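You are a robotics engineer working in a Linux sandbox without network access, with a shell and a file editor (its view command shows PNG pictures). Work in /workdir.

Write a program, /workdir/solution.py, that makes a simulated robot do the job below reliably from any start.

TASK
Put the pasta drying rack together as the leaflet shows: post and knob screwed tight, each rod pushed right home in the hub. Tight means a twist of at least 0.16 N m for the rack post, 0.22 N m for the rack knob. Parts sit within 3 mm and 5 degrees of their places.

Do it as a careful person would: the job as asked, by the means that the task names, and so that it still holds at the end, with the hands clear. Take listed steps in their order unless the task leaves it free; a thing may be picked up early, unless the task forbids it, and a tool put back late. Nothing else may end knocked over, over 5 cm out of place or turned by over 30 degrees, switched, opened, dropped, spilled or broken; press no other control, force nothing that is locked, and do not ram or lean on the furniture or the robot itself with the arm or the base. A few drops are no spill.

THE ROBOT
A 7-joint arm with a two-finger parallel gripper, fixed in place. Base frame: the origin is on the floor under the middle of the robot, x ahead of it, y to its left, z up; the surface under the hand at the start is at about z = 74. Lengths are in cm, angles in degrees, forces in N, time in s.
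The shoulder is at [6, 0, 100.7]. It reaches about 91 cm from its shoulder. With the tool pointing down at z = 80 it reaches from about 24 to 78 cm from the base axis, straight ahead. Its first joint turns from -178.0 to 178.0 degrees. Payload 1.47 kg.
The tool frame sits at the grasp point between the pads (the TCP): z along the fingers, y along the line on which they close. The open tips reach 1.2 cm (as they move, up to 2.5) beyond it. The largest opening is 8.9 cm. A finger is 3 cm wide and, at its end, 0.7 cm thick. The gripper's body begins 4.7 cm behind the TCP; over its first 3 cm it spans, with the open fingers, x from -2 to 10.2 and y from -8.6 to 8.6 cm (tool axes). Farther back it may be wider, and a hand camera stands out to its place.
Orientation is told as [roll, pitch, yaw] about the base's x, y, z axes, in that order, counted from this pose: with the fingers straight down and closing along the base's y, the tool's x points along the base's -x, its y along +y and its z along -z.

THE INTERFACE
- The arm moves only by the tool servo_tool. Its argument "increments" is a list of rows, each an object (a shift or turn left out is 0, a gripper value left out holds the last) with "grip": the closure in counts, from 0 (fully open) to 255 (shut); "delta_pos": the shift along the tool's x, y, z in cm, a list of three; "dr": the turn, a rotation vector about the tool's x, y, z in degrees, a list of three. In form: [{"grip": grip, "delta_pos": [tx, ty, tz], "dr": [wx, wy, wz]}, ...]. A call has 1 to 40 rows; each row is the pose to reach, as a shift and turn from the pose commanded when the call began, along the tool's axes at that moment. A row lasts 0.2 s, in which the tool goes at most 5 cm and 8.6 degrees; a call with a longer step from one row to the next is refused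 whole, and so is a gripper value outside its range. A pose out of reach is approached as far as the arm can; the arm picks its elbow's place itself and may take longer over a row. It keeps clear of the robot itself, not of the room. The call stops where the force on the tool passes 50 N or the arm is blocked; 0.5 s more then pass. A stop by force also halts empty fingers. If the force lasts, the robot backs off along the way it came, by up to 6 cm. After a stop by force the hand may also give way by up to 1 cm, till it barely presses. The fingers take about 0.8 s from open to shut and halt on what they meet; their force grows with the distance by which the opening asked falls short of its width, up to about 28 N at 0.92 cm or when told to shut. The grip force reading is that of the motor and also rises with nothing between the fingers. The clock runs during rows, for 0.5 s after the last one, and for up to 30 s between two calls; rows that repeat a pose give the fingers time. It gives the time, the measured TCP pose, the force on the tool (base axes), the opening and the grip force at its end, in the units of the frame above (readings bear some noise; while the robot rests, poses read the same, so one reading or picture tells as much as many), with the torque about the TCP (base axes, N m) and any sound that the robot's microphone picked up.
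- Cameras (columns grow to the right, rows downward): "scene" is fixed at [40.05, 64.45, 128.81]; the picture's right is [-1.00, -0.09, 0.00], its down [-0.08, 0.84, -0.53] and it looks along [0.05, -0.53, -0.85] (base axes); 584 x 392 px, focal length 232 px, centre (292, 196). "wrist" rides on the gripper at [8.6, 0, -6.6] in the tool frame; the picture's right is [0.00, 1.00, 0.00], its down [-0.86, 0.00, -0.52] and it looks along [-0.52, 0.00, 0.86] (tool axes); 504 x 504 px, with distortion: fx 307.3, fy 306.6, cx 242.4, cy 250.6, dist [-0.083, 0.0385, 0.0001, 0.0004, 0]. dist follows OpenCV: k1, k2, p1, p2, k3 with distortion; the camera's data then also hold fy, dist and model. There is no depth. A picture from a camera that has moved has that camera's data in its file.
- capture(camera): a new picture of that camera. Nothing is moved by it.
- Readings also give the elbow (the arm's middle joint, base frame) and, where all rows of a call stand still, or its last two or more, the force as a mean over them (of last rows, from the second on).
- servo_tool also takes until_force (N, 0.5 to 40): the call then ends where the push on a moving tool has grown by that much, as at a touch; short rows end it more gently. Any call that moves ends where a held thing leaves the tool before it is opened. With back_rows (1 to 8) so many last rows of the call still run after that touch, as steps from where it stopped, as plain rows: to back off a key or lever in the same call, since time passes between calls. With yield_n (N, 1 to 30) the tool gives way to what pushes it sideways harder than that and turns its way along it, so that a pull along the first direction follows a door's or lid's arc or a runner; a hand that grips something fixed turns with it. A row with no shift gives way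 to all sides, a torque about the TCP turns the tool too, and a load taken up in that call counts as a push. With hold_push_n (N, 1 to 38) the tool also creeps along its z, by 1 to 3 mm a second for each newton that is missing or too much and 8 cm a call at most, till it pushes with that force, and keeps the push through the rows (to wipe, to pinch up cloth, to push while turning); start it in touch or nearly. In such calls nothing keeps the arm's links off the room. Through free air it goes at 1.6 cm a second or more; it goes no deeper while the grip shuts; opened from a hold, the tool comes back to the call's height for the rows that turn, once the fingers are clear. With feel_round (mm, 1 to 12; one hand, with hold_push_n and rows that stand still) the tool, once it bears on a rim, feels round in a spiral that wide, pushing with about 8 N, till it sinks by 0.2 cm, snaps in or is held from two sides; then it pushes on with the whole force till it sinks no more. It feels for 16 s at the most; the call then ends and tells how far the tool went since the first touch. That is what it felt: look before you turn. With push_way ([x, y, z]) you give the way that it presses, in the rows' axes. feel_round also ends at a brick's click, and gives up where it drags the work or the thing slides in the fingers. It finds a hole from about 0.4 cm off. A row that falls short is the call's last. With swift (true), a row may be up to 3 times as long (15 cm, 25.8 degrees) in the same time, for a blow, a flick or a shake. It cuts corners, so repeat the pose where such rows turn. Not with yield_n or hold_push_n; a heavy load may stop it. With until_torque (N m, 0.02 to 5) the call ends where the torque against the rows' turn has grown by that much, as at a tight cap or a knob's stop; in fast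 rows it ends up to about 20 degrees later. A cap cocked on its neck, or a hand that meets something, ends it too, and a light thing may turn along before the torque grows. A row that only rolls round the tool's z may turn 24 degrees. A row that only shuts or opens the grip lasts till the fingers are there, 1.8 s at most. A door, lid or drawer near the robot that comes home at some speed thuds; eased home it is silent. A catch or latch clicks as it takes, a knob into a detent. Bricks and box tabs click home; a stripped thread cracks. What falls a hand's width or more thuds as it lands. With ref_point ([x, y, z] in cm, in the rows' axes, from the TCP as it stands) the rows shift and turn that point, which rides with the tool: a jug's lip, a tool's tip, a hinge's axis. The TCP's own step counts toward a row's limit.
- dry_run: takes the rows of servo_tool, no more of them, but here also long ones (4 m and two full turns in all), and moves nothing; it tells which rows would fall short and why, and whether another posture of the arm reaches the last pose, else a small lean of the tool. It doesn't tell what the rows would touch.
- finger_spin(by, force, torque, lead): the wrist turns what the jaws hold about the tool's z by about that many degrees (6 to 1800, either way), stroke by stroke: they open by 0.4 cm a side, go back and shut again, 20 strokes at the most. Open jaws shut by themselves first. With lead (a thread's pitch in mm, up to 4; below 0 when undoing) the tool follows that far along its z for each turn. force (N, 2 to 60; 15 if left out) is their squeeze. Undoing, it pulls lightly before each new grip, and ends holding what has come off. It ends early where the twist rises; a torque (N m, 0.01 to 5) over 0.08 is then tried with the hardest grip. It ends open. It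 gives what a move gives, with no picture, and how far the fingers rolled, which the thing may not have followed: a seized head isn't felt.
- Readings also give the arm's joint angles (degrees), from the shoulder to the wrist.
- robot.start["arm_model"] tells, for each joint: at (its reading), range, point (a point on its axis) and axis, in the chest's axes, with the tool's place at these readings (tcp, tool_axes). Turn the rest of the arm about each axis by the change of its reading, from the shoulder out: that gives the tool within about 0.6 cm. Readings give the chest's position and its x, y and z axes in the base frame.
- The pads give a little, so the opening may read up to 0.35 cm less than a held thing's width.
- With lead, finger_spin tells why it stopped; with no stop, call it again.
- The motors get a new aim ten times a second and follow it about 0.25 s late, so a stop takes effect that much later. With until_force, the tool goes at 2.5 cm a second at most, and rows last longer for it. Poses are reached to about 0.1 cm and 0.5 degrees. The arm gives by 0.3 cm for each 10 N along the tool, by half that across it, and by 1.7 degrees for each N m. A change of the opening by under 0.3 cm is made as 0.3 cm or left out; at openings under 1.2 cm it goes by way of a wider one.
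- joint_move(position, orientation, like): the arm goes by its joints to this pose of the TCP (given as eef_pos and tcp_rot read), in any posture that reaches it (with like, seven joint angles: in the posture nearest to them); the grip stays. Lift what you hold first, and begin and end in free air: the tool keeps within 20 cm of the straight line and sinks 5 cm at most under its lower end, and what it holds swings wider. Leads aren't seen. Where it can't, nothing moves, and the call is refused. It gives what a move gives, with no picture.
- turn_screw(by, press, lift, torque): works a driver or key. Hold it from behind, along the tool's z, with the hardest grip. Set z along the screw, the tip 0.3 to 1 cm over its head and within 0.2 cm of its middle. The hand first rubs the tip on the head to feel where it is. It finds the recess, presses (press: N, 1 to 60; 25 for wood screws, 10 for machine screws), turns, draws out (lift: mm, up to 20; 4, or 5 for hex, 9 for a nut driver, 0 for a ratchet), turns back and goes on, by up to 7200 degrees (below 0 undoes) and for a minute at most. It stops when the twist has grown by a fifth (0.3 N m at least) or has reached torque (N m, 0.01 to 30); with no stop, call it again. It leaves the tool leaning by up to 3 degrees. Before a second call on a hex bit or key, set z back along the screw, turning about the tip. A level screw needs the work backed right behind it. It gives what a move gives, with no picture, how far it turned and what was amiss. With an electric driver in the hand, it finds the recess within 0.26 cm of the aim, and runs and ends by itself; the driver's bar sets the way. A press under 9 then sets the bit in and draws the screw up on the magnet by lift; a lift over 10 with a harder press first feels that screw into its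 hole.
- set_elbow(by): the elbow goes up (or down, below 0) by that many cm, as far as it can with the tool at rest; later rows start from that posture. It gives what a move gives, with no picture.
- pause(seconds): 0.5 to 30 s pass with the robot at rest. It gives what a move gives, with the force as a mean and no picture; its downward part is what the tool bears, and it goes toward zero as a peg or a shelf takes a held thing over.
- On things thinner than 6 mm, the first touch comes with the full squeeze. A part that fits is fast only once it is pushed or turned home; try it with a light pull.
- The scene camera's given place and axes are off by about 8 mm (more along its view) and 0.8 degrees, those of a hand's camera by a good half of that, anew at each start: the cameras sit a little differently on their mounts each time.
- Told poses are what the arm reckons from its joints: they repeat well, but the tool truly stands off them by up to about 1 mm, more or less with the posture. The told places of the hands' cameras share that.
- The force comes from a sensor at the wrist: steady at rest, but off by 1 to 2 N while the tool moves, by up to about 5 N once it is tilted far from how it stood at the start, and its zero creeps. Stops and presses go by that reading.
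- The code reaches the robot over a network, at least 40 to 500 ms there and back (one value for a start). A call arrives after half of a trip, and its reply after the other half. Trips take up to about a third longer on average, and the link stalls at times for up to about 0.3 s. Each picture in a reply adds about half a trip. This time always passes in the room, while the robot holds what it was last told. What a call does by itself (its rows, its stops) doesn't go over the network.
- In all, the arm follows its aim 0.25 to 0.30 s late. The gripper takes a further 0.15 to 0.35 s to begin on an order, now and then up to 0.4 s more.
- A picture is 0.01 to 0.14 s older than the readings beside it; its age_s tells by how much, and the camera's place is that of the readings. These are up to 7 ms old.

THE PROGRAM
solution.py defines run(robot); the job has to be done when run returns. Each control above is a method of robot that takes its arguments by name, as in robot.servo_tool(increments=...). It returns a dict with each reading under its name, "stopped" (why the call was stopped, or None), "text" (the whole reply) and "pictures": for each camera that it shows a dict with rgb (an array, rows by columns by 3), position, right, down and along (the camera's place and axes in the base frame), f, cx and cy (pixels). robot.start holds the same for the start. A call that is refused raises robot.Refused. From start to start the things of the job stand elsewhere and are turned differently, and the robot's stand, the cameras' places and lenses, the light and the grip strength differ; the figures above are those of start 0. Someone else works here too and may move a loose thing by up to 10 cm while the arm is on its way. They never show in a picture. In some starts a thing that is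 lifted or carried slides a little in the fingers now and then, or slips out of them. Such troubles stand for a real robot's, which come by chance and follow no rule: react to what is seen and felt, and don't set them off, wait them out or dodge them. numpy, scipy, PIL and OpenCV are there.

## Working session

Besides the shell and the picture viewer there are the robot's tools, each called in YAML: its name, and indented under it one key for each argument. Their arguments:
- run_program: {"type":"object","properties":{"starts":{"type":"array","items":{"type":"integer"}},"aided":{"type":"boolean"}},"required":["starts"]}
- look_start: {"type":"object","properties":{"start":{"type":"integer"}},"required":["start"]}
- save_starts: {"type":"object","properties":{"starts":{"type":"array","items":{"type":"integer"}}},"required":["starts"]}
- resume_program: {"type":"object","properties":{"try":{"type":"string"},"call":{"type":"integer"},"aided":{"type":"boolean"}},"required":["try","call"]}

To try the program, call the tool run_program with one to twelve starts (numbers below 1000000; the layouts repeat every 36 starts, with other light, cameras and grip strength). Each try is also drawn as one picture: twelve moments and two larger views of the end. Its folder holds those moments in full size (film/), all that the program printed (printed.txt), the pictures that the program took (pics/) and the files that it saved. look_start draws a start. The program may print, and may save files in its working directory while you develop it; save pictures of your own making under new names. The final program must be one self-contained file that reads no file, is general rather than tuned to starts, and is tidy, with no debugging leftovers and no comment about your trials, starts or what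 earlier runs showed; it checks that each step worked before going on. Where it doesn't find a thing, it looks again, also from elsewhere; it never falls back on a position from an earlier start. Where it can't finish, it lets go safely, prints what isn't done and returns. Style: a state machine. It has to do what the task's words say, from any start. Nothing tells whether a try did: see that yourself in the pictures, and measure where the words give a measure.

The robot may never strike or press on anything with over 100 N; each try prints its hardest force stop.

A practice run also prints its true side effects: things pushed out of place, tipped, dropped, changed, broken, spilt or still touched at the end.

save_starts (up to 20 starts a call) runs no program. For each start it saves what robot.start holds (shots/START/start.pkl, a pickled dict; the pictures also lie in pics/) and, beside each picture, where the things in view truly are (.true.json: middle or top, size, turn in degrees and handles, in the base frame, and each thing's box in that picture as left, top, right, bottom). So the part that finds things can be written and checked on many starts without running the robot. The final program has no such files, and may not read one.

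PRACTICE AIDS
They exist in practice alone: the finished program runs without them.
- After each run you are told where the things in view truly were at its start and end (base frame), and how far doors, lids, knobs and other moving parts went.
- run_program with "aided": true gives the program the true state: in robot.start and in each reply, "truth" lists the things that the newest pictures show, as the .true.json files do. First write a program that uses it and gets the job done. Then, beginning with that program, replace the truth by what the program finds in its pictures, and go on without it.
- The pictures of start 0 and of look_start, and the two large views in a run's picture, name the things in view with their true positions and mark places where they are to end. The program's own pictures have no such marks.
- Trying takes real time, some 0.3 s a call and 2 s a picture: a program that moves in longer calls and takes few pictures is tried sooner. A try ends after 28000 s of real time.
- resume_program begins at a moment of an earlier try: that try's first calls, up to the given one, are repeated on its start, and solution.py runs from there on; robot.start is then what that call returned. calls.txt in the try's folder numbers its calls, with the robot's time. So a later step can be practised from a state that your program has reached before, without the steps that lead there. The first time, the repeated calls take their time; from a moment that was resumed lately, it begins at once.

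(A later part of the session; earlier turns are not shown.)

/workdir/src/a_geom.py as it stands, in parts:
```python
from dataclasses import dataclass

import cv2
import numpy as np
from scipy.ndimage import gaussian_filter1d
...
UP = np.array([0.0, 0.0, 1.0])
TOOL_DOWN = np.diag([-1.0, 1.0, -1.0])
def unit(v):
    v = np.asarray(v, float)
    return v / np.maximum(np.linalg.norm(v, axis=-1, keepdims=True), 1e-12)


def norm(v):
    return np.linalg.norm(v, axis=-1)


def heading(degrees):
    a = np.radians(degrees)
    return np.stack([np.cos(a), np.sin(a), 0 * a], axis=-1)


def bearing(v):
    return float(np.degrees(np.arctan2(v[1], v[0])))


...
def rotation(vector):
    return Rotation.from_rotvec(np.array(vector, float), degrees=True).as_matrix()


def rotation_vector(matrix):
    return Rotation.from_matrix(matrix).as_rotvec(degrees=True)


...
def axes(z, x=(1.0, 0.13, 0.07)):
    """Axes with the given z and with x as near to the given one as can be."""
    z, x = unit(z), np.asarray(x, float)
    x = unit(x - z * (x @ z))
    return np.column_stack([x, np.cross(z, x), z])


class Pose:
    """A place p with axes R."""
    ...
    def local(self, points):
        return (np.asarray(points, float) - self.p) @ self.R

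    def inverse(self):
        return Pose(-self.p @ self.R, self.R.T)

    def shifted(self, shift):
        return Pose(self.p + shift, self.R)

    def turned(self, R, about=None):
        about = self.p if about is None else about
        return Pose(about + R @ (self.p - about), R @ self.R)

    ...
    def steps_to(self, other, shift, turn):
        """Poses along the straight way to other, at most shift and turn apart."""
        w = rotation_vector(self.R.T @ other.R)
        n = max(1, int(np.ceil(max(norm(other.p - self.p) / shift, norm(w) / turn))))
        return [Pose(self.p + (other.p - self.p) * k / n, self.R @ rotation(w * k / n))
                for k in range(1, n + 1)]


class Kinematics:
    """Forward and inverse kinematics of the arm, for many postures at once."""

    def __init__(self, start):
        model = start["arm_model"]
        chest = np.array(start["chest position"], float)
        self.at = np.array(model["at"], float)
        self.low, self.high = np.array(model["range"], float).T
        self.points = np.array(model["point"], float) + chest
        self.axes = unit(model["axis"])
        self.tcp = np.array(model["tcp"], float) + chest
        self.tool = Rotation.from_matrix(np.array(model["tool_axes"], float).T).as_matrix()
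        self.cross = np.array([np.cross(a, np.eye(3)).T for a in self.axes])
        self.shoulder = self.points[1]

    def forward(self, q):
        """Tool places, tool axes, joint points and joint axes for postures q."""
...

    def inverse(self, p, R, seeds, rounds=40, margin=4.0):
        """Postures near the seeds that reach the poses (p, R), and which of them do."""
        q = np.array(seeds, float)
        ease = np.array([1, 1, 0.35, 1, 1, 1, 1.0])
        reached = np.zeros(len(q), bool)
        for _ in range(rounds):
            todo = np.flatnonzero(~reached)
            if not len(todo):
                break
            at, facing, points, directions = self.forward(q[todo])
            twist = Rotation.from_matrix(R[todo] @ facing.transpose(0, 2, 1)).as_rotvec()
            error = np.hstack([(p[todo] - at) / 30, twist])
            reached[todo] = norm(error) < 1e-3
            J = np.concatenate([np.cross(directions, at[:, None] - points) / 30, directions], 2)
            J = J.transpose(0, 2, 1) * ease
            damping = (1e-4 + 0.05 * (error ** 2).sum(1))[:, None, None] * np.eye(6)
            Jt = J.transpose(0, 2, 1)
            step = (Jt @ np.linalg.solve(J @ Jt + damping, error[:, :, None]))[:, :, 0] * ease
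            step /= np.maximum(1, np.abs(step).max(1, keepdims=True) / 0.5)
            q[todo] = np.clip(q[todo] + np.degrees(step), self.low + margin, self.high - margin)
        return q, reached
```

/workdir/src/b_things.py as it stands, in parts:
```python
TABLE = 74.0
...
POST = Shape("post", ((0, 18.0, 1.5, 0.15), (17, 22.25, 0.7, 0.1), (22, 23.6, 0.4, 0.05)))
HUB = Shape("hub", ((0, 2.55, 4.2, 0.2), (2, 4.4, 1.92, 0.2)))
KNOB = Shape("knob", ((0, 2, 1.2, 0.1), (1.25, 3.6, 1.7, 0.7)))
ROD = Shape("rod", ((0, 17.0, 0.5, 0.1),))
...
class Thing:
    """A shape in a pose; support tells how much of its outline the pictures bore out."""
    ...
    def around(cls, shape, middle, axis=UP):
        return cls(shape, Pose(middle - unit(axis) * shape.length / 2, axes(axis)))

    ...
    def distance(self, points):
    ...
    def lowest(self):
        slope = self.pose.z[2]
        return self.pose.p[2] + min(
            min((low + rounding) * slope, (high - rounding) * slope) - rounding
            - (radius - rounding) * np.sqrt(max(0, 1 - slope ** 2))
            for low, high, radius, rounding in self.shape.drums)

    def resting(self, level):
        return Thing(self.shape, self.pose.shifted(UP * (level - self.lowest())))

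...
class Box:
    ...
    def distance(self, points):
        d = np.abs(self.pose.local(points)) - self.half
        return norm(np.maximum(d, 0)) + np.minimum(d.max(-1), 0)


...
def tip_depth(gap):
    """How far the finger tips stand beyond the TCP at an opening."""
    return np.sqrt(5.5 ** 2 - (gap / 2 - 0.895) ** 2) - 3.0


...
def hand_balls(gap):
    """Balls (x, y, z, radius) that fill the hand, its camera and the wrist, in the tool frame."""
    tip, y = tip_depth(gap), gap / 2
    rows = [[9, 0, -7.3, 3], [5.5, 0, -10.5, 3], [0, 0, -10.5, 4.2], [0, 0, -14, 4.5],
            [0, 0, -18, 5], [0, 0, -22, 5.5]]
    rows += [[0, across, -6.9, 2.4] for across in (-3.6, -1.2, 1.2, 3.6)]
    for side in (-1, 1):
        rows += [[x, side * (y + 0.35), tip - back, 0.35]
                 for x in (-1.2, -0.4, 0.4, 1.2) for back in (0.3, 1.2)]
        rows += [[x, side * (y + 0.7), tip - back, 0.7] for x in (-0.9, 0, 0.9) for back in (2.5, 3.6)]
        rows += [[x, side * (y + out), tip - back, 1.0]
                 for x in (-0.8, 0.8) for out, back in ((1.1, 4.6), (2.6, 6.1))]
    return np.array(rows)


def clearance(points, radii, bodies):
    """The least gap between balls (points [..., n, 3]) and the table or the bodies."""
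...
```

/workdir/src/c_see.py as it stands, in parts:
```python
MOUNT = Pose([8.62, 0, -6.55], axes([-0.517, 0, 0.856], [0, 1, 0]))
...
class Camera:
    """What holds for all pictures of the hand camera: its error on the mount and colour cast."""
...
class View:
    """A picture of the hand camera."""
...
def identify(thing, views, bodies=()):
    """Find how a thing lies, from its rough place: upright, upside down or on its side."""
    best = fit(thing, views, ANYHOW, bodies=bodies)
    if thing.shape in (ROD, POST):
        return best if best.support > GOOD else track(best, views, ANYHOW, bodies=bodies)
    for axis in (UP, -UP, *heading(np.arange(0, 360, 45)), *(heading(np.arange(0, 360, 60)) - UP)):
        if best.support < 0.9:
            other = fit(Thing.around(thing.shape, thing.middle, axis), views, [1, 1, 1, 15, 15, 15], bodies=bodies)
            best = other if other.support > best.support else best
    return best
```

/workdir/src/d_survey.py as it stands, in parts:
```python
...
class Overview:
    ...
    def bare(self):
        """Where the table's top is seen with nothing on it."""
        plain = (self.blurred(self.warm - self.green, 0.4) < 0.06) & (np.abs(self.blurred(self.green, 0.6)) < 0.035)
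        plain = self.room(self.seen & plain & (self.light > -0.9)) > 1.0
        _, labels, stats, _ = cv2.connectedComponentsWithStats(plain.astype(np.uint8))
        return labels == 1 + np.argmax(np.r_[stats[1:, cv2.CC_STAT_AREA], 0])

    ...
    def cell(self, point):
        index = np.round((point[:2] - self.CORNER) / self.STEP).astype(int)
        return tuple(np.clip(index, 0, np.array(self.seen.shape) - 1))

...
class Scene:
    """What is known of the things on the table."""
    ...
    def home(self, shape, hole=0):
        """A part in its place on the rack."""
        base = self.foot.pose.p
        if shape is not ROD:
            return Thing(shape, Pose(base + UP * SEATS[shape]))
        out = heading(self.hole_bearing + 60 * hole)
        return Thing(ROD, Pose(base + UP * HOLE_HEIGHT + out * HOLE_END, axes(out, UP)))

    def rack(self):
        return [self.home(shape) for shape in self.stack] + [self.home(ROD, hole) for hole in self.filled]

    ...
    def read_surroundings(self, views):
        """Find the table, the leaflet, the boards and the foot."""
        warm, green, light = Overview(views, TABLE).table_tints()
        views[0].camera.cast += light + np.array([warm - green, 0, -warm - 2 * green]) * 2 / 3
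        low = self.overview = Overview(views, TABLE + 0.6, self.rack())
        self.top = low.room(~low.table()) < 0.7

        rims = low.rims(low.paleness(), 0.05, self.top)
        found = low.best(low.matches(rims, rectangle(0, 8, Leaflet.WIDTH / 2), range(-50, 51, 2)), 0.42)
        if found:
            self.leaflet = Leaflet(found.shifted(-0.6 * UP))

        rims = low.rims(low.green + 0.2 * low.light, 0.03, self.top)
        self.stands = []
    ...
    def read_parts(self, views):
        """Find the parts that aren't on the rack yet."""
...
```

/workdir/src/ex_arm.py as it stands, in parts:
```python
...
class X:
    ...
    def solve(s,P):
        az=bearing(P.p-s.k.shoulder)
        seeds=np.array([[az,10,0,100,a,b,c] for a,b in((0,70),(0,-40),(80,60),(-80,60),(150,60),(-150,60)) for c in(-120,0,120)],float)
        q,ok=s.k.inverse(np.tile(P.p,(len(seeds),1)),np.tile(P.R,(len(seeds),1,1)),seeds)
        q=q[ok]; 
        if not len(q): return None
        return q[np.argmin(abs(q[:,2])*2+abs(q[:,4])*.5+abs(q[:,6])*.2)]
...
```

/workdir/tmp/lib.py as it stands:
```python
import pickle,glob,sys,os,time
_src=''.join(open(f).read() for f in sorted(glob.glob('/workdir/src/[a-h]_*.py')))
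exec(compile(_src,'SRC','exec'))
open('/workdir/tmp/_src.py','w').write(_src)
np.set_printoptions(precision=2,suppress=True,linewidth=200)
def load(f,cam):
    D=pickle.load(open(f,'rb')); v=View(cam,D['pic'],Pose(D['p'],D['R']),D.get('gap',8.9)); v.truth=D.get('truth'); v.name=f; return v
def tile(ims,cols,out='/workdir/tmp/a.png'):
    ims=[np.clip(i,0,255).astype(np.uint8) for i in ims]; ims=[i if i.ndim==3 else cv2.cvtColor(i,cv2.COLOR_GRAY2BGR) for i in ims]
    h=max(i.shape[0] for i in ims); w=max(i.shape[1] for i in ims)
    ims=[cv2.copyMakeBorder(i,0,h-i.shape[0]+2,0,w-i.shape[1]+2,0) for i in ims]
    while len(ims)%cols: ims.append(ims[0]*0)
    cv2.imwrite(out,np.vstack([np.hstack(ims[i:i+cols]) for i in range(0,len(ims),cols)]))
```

```bash
cd /workdir && python3 - <<'E'
s=open('src/a_geom.py').read()
a=s.index('    def inverse(self, p, R, seeds')
s=s[:a]+'''    def inverse(self, poses, seeds, rounds=30):
        """Postures near the seeds that reach the poses, and the strain of each."""
        p, R = np.array([pose.p for pose in poses]), np.array([pose.R for pose in poses])
        q = np.array(seeds, float)
        facing = self.forward(q)[1].transpose(0, 2, 1) @ R
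        q[:, 6] += np.degrees(np.arctan2(facing[:, 1, 0] - facing[:, 0, 1], facing[:, 0, 0] + facing[:, 1, 1]))
        ease = np.array([1, 1, 0.35, 1, 1, 1, 1.0])
        reached = np.zeros(len(q), bool)
        for _ in range(rounds):
            todo = np.flatnonzero(~reached)
            if not len(todo):
                break
            at, facing, points, directions = self.forward(q[todo])
            twist = Rotation.from_matrix(R[todo] @ facing.transpose(0, 2, 1)).as_rotvec()
            error = np.hstack([(p[todo] - at) / 30, twist])
            reached[todo] = norm(error) < 1e-3
            J = np.concatenate([np.cross(directions, at[:, None] - points) / 30, directions], 2)
            J = J.transpose(0, 2, 1) * ease
            damping = (1e-4 + 0.05 * (error ** 2).sum(1))[:, None, None] * np.eye(6)
            Jt = J.transpose(0, 2, 1)
            step = (Jt @ np.linalg.solve(J @ Jt + damping, error[:, :, None]))[:, :, 0] * ease
            q[todo] += np.degrees(step / np.maximum(1, np.abs(step).max(1, keepdims=True) / 0.5))
            q[:, 3] = np.clip(q[:, 3], 0, 155)
        q = (q + 180) % 360 - 180
        return q, np.where(reached, self.strain(q), np.inf)

    def strain(self, q):
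        """A cost that grows as joints leave their easy range, and is infinite past their limits."""
        over = np.maximum((self.EASY[0] - q) / (self.EASY[0] - self.LIMITS[0]),
                          (q - self.EASY[1]) / (self.LIMITS[1] - self.EASY[1]))
        strain = 2 * (np.maximum(over, 0) ** 2).sum(-1) + np.exp(-(q[..., 5] / 15) ** 2)
        return np.where(over.max(-1) > 1, np.inf, strain + np.abs(q[..., 2]) / 100 + np.abs(q[..., 6]) / 600)

    def postures(self, poses):
        """The easiest posture for each pose, and its strain."""
        wrists = ((0, 0, 75), (0, 0, -35), (0, 75, 60), (0, -75, 60), (40, 0, 75), (-40, 0, 75))
        seeds = [[bearing(pose.p - 20 * pose.z - self.shoulder), 5, j3, 90, j5, j6, 0]
                 for pose in poses for j3, j5, j6 in wrists]
        q, strain = self.inverse([pose for pose in poses for _ in wrists], seeds)
        best = np.argmin(strain.reshape(len(poses), -1), axis=1) + np.arange(len(poses)) * len(wrists)
        return q[best], strain[best]

    def pose(self, q):
        p, R = self.forward(q)[:2]
        return Pose(p[0], R[0])

    def balls(self, q, carried):
        """Centres and radii of balls that fill the forearm and what it carries (tool frame)."""
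        p, R, points, directions = self.forward(q)
        forearm = points[:, 5:6] - directions[:, 4:5] * np.array([0, 9, 18, 27])[:, None]
        hand = p[:, None] + carried[:, :3] @ R.transpose(0, 2, 1)
        return np.concatenate([forearm, hand], 1), np.r_[8.0, 6.5, 6.0, 6.0, carried[:, 3]]
'''
s=s.replace('''for many postures at once."""
''','''for many postures at once."""
    EASY = np.array([[-100, -60, -30, 35, -110, -45, -120], [100, 75, 30, 125, 110, 110, 120]])
    LIMITS = np.array([[-165, -100, -100, 12, -165, -70, -163], [165, 100, 100, 148, 165, 130, 163]])
''').replace('''        self.low, self.high = np.array(model["range"], float).T
''','')
s=s.replace("from dataclasses import dataclass\n","from dataclasses import dataclass\nfrom enum import Enum, auto\nfrom itertools import product\n")
open('src/a_geom.py','w').write(s)
s=open('src/c_see.py').read()
s=s.replace("best = other if other.support > best.support else best","better = other.support > best.support + 0.02 and other.lowest() > TABLE - 0.4\n            best = other if better else best")
open('src/c_see.py','w').write(s)
s=open('src/b_things.py').read()
s=s.replace('''    rows = [[9, 0, -7.3, 3], [5.5, 0, -10.5, 3], [0, 0, -10.5, 4.2], [0, 0, -14, 4.5],
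            [0, 0, -18, 5], [0, 0, -22, 5.5]]''','''    rows = [[9, 0, -7.3, 3.5], [5.5, 0, -10.5, 3.5], [0, 0, -10.8, 4.6], [0, 0, -14, 5],
            [0, 0, -18, 5.5], [0, 0, -22, 6]]''')
open('src/b_things.py','w').write(s)
E
cat > src/e_arm.py <<'E'


class Setback(Exception):
    """A step didn't work; the message tells what was seen or felt."""


WIDE_OPEN = 8.9


class Arm:
    """The robot's controls, in terms of poses; load is the thing held, in the tool's frame."""

    def __init__(self, robot):
        self.robot, self.kinematics, self.camera = robot, Kinematics(robot.start), Camera()
        self.load, self.width = None, 0.0
        self.read(robot.start)

    def read(self, reply):
        turn = Rotation.from_euler("xyz", reply["tcp_rot"], degrees=True).as_matrix()
        self.pose = Pose(reply["eef_pos"], turn @ TOOL_DOWN)
        self.q = np.array(reply["joint angles"], float)
        self.gap = float(reply["finger_gap"])
        if self.load and self.gap < self.width - max(0.3, 0.3 * self.width):
            name, self.load = self.load.shape.name, None
            raise Setback(f"the {name} has left the fingers")
        return reply

    def call(self, control, **arguments):
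        try:
            return self.read(getattr(self.robot, control)(**arguments))
        except self.robot.Refused as refusal:
            raise Setback(f"{control} was refused: {refusal}") from None

    def look(self):
        picture = self.robot.capture(camera="wrist")["pictures"]["wrist"]
        return View(self.camera, picture, self.pose, self.gap)

    def held(self):
        return self.load.carried(self.pose)

    def follow(self, poses, **options):
        """Run through poses; tells whether the tool was stopped on the way."""
        for first in range(0, len(poses), 40):
            here = self.pose
            rows = [{"delta_pos": here.local(pose.p).tolist(), "dr": rotation_vector(here.R.T @ pose.R).tolist()}
                    for pose in poses[first:first + 40]]
            if self.call("servo_tool", increments=rows, **options)["stopped"]:
                return True
        return False

    def glide(self, pose, step=2.0):
        """Go straight to a pose through free air."""
        if self.follow(self.pose.steps_to(pose, step, 6.0)):
            raise Setback("the hand was stopped on its way")

    def feel(self, pose, force, step=0.1):
        """Go straight toward a pose till the push has grown by force; tells whether it has."""
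        return self.follow(self.pose.steps_to(pose, step, 2.0), until_force=force)

    def open(self, gap):
        self.load = None
        counts = int(np.clip(round((8.92 - gap) / 0.0351), 0, 255))
        self.call("servo_tool", increments=[{"grip": counts}])

    def shut(self):
        self.call("servo_tool", increments=[{"grip": 255}])

    def carried(self):
        balls = hand_balls(self.gap)
        return np.vstack([balls, self.load.balls()]) if self.load else balls

    def route(self, goal, bodies):
        """Postures by way of which the arm gets to the goal posture clear of the bodies."""
        carried = self.carried()

        def room(a, b, n):
            return clearance(*self.kinematics.balls(np.linspace(a, b, n), carried), bodies)

        def raised(q, lift, tuck):
            return q - [0, min(lift, max(0, q[1] + 85)), 0, min(tuck, max(0, q[3] - 25)), 0, 0, 0]

        ends = room(self.q, goal, 2)
        lifts = ((0, 0), (15, 0), (30, 0), (30, 25), (50, 10), (55, 45))
        routes = [[self.q, raised(self.q, *a), raised(goal, *b), goal] for a, b in product(lifts, lifts)]
        for route in sorted(routes, key=lambda route: np.abs(np.diff(route, axis=0)).sum()):
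            for a, b in zip(route, route[1:]):
                n = 2 + int(np.abs(b - a).max() / 2.5)
                path = np.linspace(a, b, n)
                needed = np.minimum(ends[0] - 0.3 + 0.1 * norm(path - self.q), ends[1] - 0.3 + 0.1 * norm(path - goal))
                if (room(a, b, n) < np.minimum(needed, 3.0)).any():
                    break
            else:
                return route
        raise Setback("no clear way is found for the arm")

    def travel(self, pose, posture, bodies):
        """Go by the joints to a pose in free air."""
        route = self.route(posture, bodies)
        for a, b in zip(route, route[1:]):
            pieces = int(np.ceil((np.abs(b - a) / [70, 45, 70, 60, 100, 70, 140]).max() - 1e-3))
            for q in np.linspace(a, b, pieces + 1)[1:]:
                aim = pose if np.allclose(q, posture) else self.kinematics.pose(q)
                angles = Rotation.from_matrix(aim.R @ TOOL_DOWN).as_euler("xyz", degrees=True)
                if self.call("joint_move", position=aim.p.tolist(), orientation=angles.tolist(),
                             like=q.tolist())["stopped"]:
                    raise Setback("the arm was stopped on its way")
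E
cat > src/f_plan.py <<'E'


HOVER = 7.0


def tool_axes(yaw, tilt):
    """The tool pointing down with its camera toward yaw, then tilted toward that side."""
    return rotation(UP * yaw) @ rotation([0, -tilt, 0]) @ np.diag([1.0, -1.0, -1.0])


def looking_at(target, distance, yaw, tilt):
    R = tool_axes(yaw, tilt)
    return Pose(target - R @ MOUNT(unit([0, -0.12, 1]) * distance), R)


@dataclass
class Grip:
    """A way to hold a thing: the tool's pose in the thing's frame, up to a turn about its axis."""
    pose: Pose
    width: float
    opening: float
    cost: float

    def tools(self, thing):
        """The tool's poses for this grip, all round a thing."""
        frame = Pose(thing.pose.p, axes(thing.pose.z, UP + [1e-3, 0, 0]))
        turns = range(0, 360, 15) if abs(thing.pose.z[2]) > 0.7 else (0, 5, -5, 10, -10, 15, -15, 22, -22, 30, -30)
        return [frame @ self.pose.turned(rotation(UP * (turn + 180 * (self.pose.z[0] > 1e-6))), np.zeros(3))
                for turn in turns]


def grip_at(height, radius, lean, depth, aside=0.0, slack=1.6, cost=0.0):
    """lean is the angle from the thing's axis to the hand, above 0 with the camera toward its
    underside; the finger tips reach depth beyond the point of the axis at height."""
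    R = rotation([0, lean, 0]) @ np.diag([1.0, -1.0, -1.0])
    p = UP * height + R @ [aside, 0, depth - tip_depth(2 * radius)]
    return Grip(Pose(p, R), 2 * radius, min(2 * radius + slack, WIDE_OPEN), cost)


# Where the fingers may take each part: (low, high, radius, heights in the order of preference).
BANDS = {POST: [(0.2, 17.8, 1.5, (9.5, 11, 8, 12.5, 14, 6.5, 5, 15.5, 3))],
         HUB: [(2.6, 4.3, 1.92, (3.7,)), (0.2, 2.4, 4.2, (1.3,))],
         KNOB: [(1.85, 3.0, 1.7, (2.4,))],
         ROD: [(0.2, 16.8, 0.5, (8.5, 7.5, 9.5, 6.5, 10.5))]}
# The leans, with their costs, at which a part is put on the rack.
MOUNTING_LEANS = {POST: {55: 0, 45: 0.3, 65: 0.3},
                  HUB: {0: 0, 25: 1, -25: 1, 45: 2, 55: 2.5, 65: 3},
                  KNOB: {0: 0, 25: 0.5, -25: 0.5, 45: 0.7, 55: 0.8, 65: 1},
                  ROD: {-90: 0, -100: 0.3, -80: 0.3, -115: 0.8, -65: 0.8, -125: 1.5, 65: 3}}
ANY_LEAN = {side * lean: 0 for lean in (0, 25, 45, 65, 90, 115, 135, 155, 180) for side in (1, -1)}


def grips(shape, leans):
    """The grips that hold a shape well enough, the best first."""
    thing, found = Thing(shape, Pose()), []
    for low, high, radius, heights in BANDS[shape]:
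        line = np.linspace(low, high, int((high - low) * 20))[:, None] * UP
        fingers = hand_balls(2 * radius + 0.3)
        asides = (0,) if high - low > 5 else (0, -0.7, 0.7)
        for (rank, height), lean, depth, aside in product(enumerate(heights), leans, (1.15, 0.85, 0.55, 0.3), asides):
            grip = grip_at(height, radius, lean, depth, aside)
            x, _, z = grip.pose.local(line).T
            back = tip_depth(grip.width) - z
            hold = ((np.abs(x) < 1.35) & (back > 0.2) & (back < 3)).sum() / 20
            if hold >= 0.6 and (thing.distance(grip.pose(fingers[:, :3])) - fingers[:, 3]).min() > 0.1:
                cost = (leans[lean] + 0.15 * rank + 0.8 * (1.15 - depth) + 0.3 * abs(aside)
                        + max(0, min(2.0, high - low) - hold) + 2 * (radius > 4))
                found += [grip_at(height, radius, lean, depth, aside, slack, cost + extra)
                          for slack, extra in ((1.6, 0), (0.8, 0.5))]
    return sorted(found, key=lambda grip: grip.cost)


@dataclass
class Stop:
    """Where the tool takes or leaves a thing, and the pose and posture from which it gets there."""
    cost: float
    thing: Thing = None
    tool: Pose = None
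    hover: Pose = None
    posture: np.ndarray = None


class Planner:
    def __init__(self, kinematics, scene):
        self.kinematics, self.scene = kinematics, scene

    def stop(self, grip, things, bodies, way=None, limit=np.inf, room_needed=0.12):
        """The best stop for a grip on one of the things, given as (thing, cost).

        way(thing) is the shift by which the thing comes in; without it the open hand comes in
        along its fingers and lifts the thing.
        """
        options = [(thing, tool, cost) for thing, cost in things for tool in grip.tools(thing)
                   if tool.z[2] < -0.3 and norm(tool.p - 24.7 * tool.z - self.kinematics.shoulder) < 73]
        if not options:
            return Stop(np.inf)
        p, R = np.array([tool.p for _, tool, _ in options]), np.array([tool.R for _, tool, _ in options])
        back = -HOVER * R[:, :, 2]
        aside = np.array([way(thing) if way else 5 * UP for thing, _, _ in options])
        wide, narrow = hand_balls(grip.opening), hand_balls(grip.width)
        room = np.full(len(options), np.inf)
        for balls, shift in ((narrow, 0), (wide, 0), (wide, 0.3 * back), (wide, back), (narrow, 0.4 * aside), (narrow, aside)):
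            some = room > room_needed
            if some.any():
                points = (p + shift)[some, None] + balls[:, :3] @ R[some].transpose(0, 2, 1)
                room[some] = np.minimum(room[some], clearance(points, balls[:, 3], bodies))
        costs = (np.array([cost for _, _, cost in options]) + 2.0 * np.maximum(0, 0.5 - room)
                 + 2.0 * np.abs(R[:, 2, 1]) + 0.5 * (1 + R[:, 2, 2]))
        chosen = [k for k in np.argsort(costs) if room[k] > room_needed and costs[k] < limit][:60]
        if not chosen:
            return Stop(np.inf)
        tools = [options[k][1] for k in chosen]
        q, strain = self.kinematics.postures(tools)
        ends = [[tool.shifted(shift[k]) for tool, k in zip(tools, chosen)] for shift in (back, aside)]
        solved = [self.kinematics.inverse(poses, q) for poses in ends]
        for other, other_strain in solved:
            strain = np.maximum(strain, np.where(np.abs(other - q).max(1) < 50, other_strain, np.inf))
        points, radii = self.kinematics.balls(q, wide[:0])
        total = costs[chosen] + np.where(clearance(points, radii, bodies) > 1, strain, np.inf)
        k, end = np.argmin(total), int(way is not None)
        return Stop(total[k], options[chosen[k]][0], tools[k], ends[end][k], solved[end][0][k])

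    def move(self, thing, leans, places, way):
        """The best (grip, pick, place) that takes a loose thing to one of the places, if any."""
        bodies = self.scene.bodies(but=thing)
        either = [(thing, 0)] + [(Thing.around(ROD, thing.middle, -thing.pose.z), 0)] * (thing.shape is ROD)
        best, limit = None, 20.0
        for grip in grips(thing.shape, leans):
            if grip.cost > limit - 1.0:
                break
            pick = self.stop(grip, either, bodies, None, limit - grip.cost)
            if grip.cost + pick.cost < limit:
                place = self.stop(grip, places, bodies, way, limit - grip.cost - pick.cost)
                if grip.cost + pick.cost + place.cost < limit:
                    best, limit = (grip, pick, place), grip.cost + pick.cost + place.cost
        return best

    def rests(self, thing, upright):
        """Places on the bare table for a thing, as (thing, cost)."""
        over, bodies = self.scene.overview, self.scene.bodies(but=thing)
        spots = (over.points * [1, 1, 0] + UP * (TABLE + 1))[::8, ::8][over.room(over.bare())[::8, ::8] > 4]
        reach = norm((spots - self.kinematics.shoulder)[:, :2])
        room = np.min([body.distance(spots) for body in bodies], axis=0)
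        merit = np.minimum(room, 14) - 0.5 * np.maximum(0, np.abs(reach - 48) - 8) - 0.04 * norm(spots - thing.middle)
        places = []
        for _ in range(min(3, len(spots))):
            spot = spots[np.argmax(merit)]
            inward = bearing(self.kinematics.shoulder - spot)
            for turn in [0] if upright else range(-120, 121, 30):
                place = Thing.around(thing.shape, spot, UP if upright else heading(inward + turn)).resting(TABLE)
                balls = place.balls()
                if (all(over.table_room[over.cell(ball)] > 3 for ball in balls)
                        and clearance(balls[:, :3] + UP * 2, balls[:, 3], bodies) > 1.5):
                    places.append((place, (turn / 90) ** 2 + 0.1 * (14 - merit.max())))
            merit = np.where(norm(spots - spot) > 12, merit, -99)
        return places

    def vantages(self, target, distance, slant, count, bodies, toward=None):
        """Tool poses, with postures, that show a point from sides as different as can be."""
        outward = bearing(target - self.kinematics.shoulder)
        poses = [looking_at(target, distance, outward + yaw, tilt)
                 for yaw in range(-140, 141, 20) for tilt in (-20, -5, 10, 25, 45, 60)]
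        q, strain = self.kinematics.postures(poses)
        room = clearance(*self.kinematics.balls(q, hand_balls(WIDE_OPEN)), bodies)
        eyes = np.array([pose(MOUNT.p) for pose in poses])
        rays = unit(eyes - target)
        sight = target + rays[:, None] * np.linspace(5, distance, 20)[:, None]
        blocked = clearance(sight, 0, [body for body in bodies if body.distance(target) > 0.5]) < 1.5
        cost = np.where(room > 3, strain + 3 * blocked + ((np.degrees(np.arccos(rays[:, 2])) - slant) / 15) ** 2, np.inf)
        sides = np.hstack([rays, 0.3 * np.array([pose.x for pose in poses])])
        chosen = []
        for _ in range(count):
            crowd = sum(4 * np.exp(-(norm(sides - sides[k]) / 0.6) ** 2) for k in chosen)
            if np.isfinite(cost.min()):
                chosen.append(int(np.argmin(cost + crowd)))
                cost[chosen[-1]] = np.inf
        return [(poses[k], q[k]) for k in sorted(chosen)]
E
sed -i 's/        self.top = low.room(~low.table()) < 0.7/        table = low.table()\n        self.top, low.table_room = low.room(~table) < 0.7, low.room(table)/' src/d_survey.py
cat > tmp/p1.py <<'E'
exec(open('/workdir/tmp/lib.py').read())
st=pickle.load(open('shots/5/start.pkl','rb')); kin=Kinematics(st)
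for s in (3,5,6,7,8,9,14,16,18,21,23,30):
    f=f'tmp/scene{s}.pkl'
    cam=Camera(); vs=[load(f'runs/014_start{s}/s{i}.pkl',cam) for i in range(4)]
    sc=Scene(kin.shoulder); sc.read_surroundings(vs); sc.read_parts(vs)
    tr={t['name'].split()[-1]:t for v in vs for t in v.truth}
    pl=Planner(kin,sc); print('==',s,sc.foot.pose.p)
    for shape in (POST,HUB,KNOB):
        t=[x for x in sc.loose if x.shape is shape][0]; sc.loose.remove(t)
        z=t.pose.z
        if shape is not POST and tr[shape.name]['tilt'] in(0,180): z=UP*(1 if tr[shape.name]['tilt']==0 else -1)
        if shape is POST and abs(z[2])<.04: z=z*[1,1,0]
        t=Thing.around(shape,np.r_[t.middle[:2],tr[shape.name]['centre'][2]],z); sc.loose.append(t)
        t0=time.time(); m=pl.move(t,MOUNTING_LEANS[shape],[(sc.home(shape),0)],lambda th:UP*8); how='direct'
        if m is None:
            how='aside'; r=pl.rests(t,False); m=pl.move(t,ANY_LEAN,r,lambda th:UP*5); how+=str(len(r))
        if m is None: print(shape.name,'NONE %.1f'%(time.time()-t0))
        else:
            g,a,b=m; print(shape.name,how,'%.1fs'%(time.time()-t0),'grip',g.pose.p,'lean %.0f'%np.degrees(np.arctan2(-g.pose.z[0],-g.pose.z[2])),'open %.1f'%g.opening,'cost %.1f %.1f %.1f'%(g.cost,a.cost,b.cost),a.posture.round().astype(int),b.posture.round().astype(int),b.thing.middle.round() if how!='direct' else '')
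        sc.loose.remove(t); sc.stack.append(shape)
E
python3 tmp/p1.py
```

```text
== 3 [73.71  8.75 74.  ]
post direct 0.1s grip [ 1.74  0.   10.31] lean 65 open 4.6 cost 0.8 0.5 0.4 [-12  26  -2 112  36  26 -65] [ 23  29   0  97 -81  58 -61] 
hub direct 0.6s grip [0.02 0.   5.4 ] lean 25 open 5.4 cost 1.9 0.1 0.2 [-24  60   0  40 -10 102 -24] [  0  34   1  56  22  78 118] 
knob direct 0.1s grip [0.55 0.   3.57] lean 25 open 5.0 cost 0.5 0.1 0.2 [-25  36   0  84   2  84   5] [ -1  36   0  49  22  83 119] 
== 5 [63.33  1.19 74.  ]
post direct 0.2s grip [1.74 0.   8.81] lean 65 open 4.6 cost 1.1 0.8 0.4 [-44  26  32 120 -51  20  49] [-20  17   0 116  78  66  51] 
hub direct 0.0s grip [0.   0.   5.25] lean -0 open 5.4 cost 0.7 0.0 0.0 [-21   7   0 125   0  48  -6] [ 1 21  0 70  0 89  1] 
knob direct 0.0s grip [0.   0.   3.69] lean -0 open 5.0 cost 0.0 0.5 0.0 [-39   3   0 133   0  44   6] [ 1 23  0 62  0 95  1] 
== 6 [41.36 10.3  74.  ]
post direct 1.3s grip [1.74 0.   8.81] lean 65 open 4.6 cost 1.1 3.3 0.3 [ -23   58   34   56  -28   99 -162] [ -9  23   0 104  34 109  30] 
hub direct 0.0s grip [0.   0.   5.25] lean -0 open 5.4 cost 0.7 0.1 0.1 [-33  29   0  94  10  61  62] [ 16 -21   0 118   0  83   1] 
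knob direct 0.2s grip [0.55 0.   3.57] lean 25 open 5.0 cost 0.5 0.1 0.1 [-27  13   0 120   1  72   2] [  9   0   0  92  10 111  25] 
== 7 [59.58 16.58 74.  ]
post direct 0.1s grip [ 1.57  0.   10.6 ] lean 55 open 4.6 cost 0.5 0.6 0.3 [ -26   70   -1   36   37   91 -117] [ -3  41   0  70  45 102  53] 
hub direct 0.0s grip [0.   0.   5.25] lean -0 open 5.4 cost 0.7 0.0 0.0 [-19  16   0 113   0  51  -4] [17 18  0 74  0 88  2] 
knob aside27 2.5s grip [1.64 0.   0.86] lean 115 open 5.0 cost 1.2 1.6 0.1 [ -78   53   35   95   16   88 -139] [ -5  20   0 114   0  71   0] [46. -4. 76.]
== 8 [59.63 15.06 74.  ]
post direct 0.4s grip [ 1.74  0.   10.31] lean 65 open 4.6 cost 0.8 1.3 0.4 [ -23   70    2   34   28   81 -122] [ -6  13   0 119  76  67  52] 
hub direct 0.0s grip [0.   0.   5.25] lean -0 open 5.4 cost 0.7 0.0 0.0 [-16  18   0 110   0  52  -1] [16 17  0 75  0 88  1] 
knob direct 1.0s grip [1.95 0.   2.91] lean 55 open 5.0 cost 1.5 0.9 0.4 [ -53   17   -8  129 -129  -42   78] [ 38  27   0  71 -51 104 -69] 
== 9 [60.18 13.32 74.  ]
post direct 0.7s grip [ 1.96  0.   13.42] lean 65 open 4.6 cost 1.7 1.3 0.4 [ -30   65    2   44   26   64 -101] [-10  34   0  82  56  99  55] 
hub direct 0.0s grip [0.   0.   5.25] lean -0 open 5.4 cost 0.7 0.0 0.0 [-15  20   0 107   0  53   0] [14 17  0 75  0 88 -1] 
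knob direct 0.0s grip [0.   0.   3.69] lean -0 open 5.0 cost 0.0 0.6 0.0 [-16   2   0 135   0  43  -1] [14 19  0 68  0 93 -1] 
== 14 [57.89  8.16 74.  ]
post direct 0.3s grip [1.08 0.   7.26] lean 55 open 4.6 cost 0.8 1.1 0.3 [-49  34  28 110 -77  14  60] [-10  41   0  75  40 103  45] 
hub direct 0.0s grip [0.   0.   5.25] lean -0 open 5.4 cost 0.7 0.0 0.0 [-26  20   0 108   0  53   4] [ 9 10  0 85  0 85 -6] 
knob aside27 2.5s grip [1.64 0.   0.86] lean 115 open 5.0 cost 1.2 1.7 0.5 [ -71   57   35   86    8   98 -142] [-11  26   0 106   0  73   0] [49. -8. 76.]
== 16 [58.77  3.95 74.  ]
post direct 1.1s grip [1.14 0.   4.14] lean 45 open 4.6 cost 1.7 1.1 0.2 [ -5  26  -1 137  36 -31 -27] [ 19  45  -1  68 -28 102 -39] 
hub direct 0.0s grip [0.   0.   5.25] lean -0 open 5.4 cost 0.7 0.1 0.0 [-44  16   0 113   7  57  43] [ 4 11  0 84  0 85  4] 
knob direct 0.2s grip [0.55 0.   3.57] lean 25 open 5.0 cost 0.5 0.1 0.1 [-41  16   0 116   2  73   3] [ -6  27   0  58  21 110  58] 
== 18 [39.89  7.33 74.  ]
post direct 0.6s grip [ 1.77  0.   10.74] lean 55 open 4.6 cost 0.8 2.9 0.3 [ 22  39 -35  93  17  90 158] [ 32  17   0 104 -24 109 -26] 
hub direct 1.2s grip [0.02 0.   5.4 ] lean 25 open 5.4 cost 1.9 1.7 0.1 [-32  -3   0 137  -1  71  -2] [ 13  -4   0  99  -1 109  -2] 
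knob aside27 2.1s grip [1.64 0.   0.86] lean 115 open 5.0 cost 1.2 1.8 0.2 [ -4  53 -35  94 -10  94 143] [-48  53   0  60   0  92   0] [ 44. -42.  76.]
== 21 [45.11  9.28 74.  ]
post direct 0.3s grip [ 1.57  0.   13.6 ] lean 55 open 4.6 cost 0.9 0.7 0.3 [  8  13   1 128 -54  47 106] [ -8  20   0  95  32 110  35] 
hub direct 0.0s grip [0.   0.   5.25] lean -0 open 5.4 cost 0.7 1.1 0.0 [-13  -4   0 138   0  46   2] [ 13 -15   0 112   0  82  -2] 
knob direct 0.2s grip [0.55 0.   3.57] lean 25 open 5.0 cost 0.5 0.1 0.1 [-34  21   0 110  -2  74  -3] [  4   4   0  88  14 109  36] 
== 23 [53.29 -1.34 74.  ]
post direct 1.4s grip [ 1.74  0.   10.31] lean 65 open 4.6 cost 0.8 2.1 0.4 [ -42   54   35   66  -18   92 -154] [-26  33  -1  89  46 107  42] 
hub direct 0.0s grip [0.   0.   5.25] lean -0 open 5.4 cost 0.7 0.0 0.0 [-37  14   0 117   0  50  -7] [-2 -1  0 98  0 83 -2] 
knob aside27 2.5s grip [1.64 0.   0.86] lean 115 open 5.0 cost 1.2 1.4 0.9 [ -3  58 -36  85 -16  90 135] [ 26  36   0  89 -10  78 -21] [54. 18. 76.]
== 30 [55.91 11.45 74.  ]
post direct 0.6s grip [1.47 0.   8.68] lean 65 open 4.6 cost 0.8 1.3 0.4 [ -43   52   35   68  -19   94 -137] [ 36  38   1  83 -49 104 -45] 
hub direct 0.0s grip [0.   0.   5.25] lean -0 open 5.4 cost 0.7 0.1 0.0 [-35   7   0 125   0  48  -5] [13  7  0 89  0 84 -2] 
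knob direct 0.0s grip [0.   0.   3.69] lean -0 open 5.0 cost 0.0 0.6 0.0 [ -9   3   0 135   0  42   6] [13  8  0 83  0 89 -2] 
```

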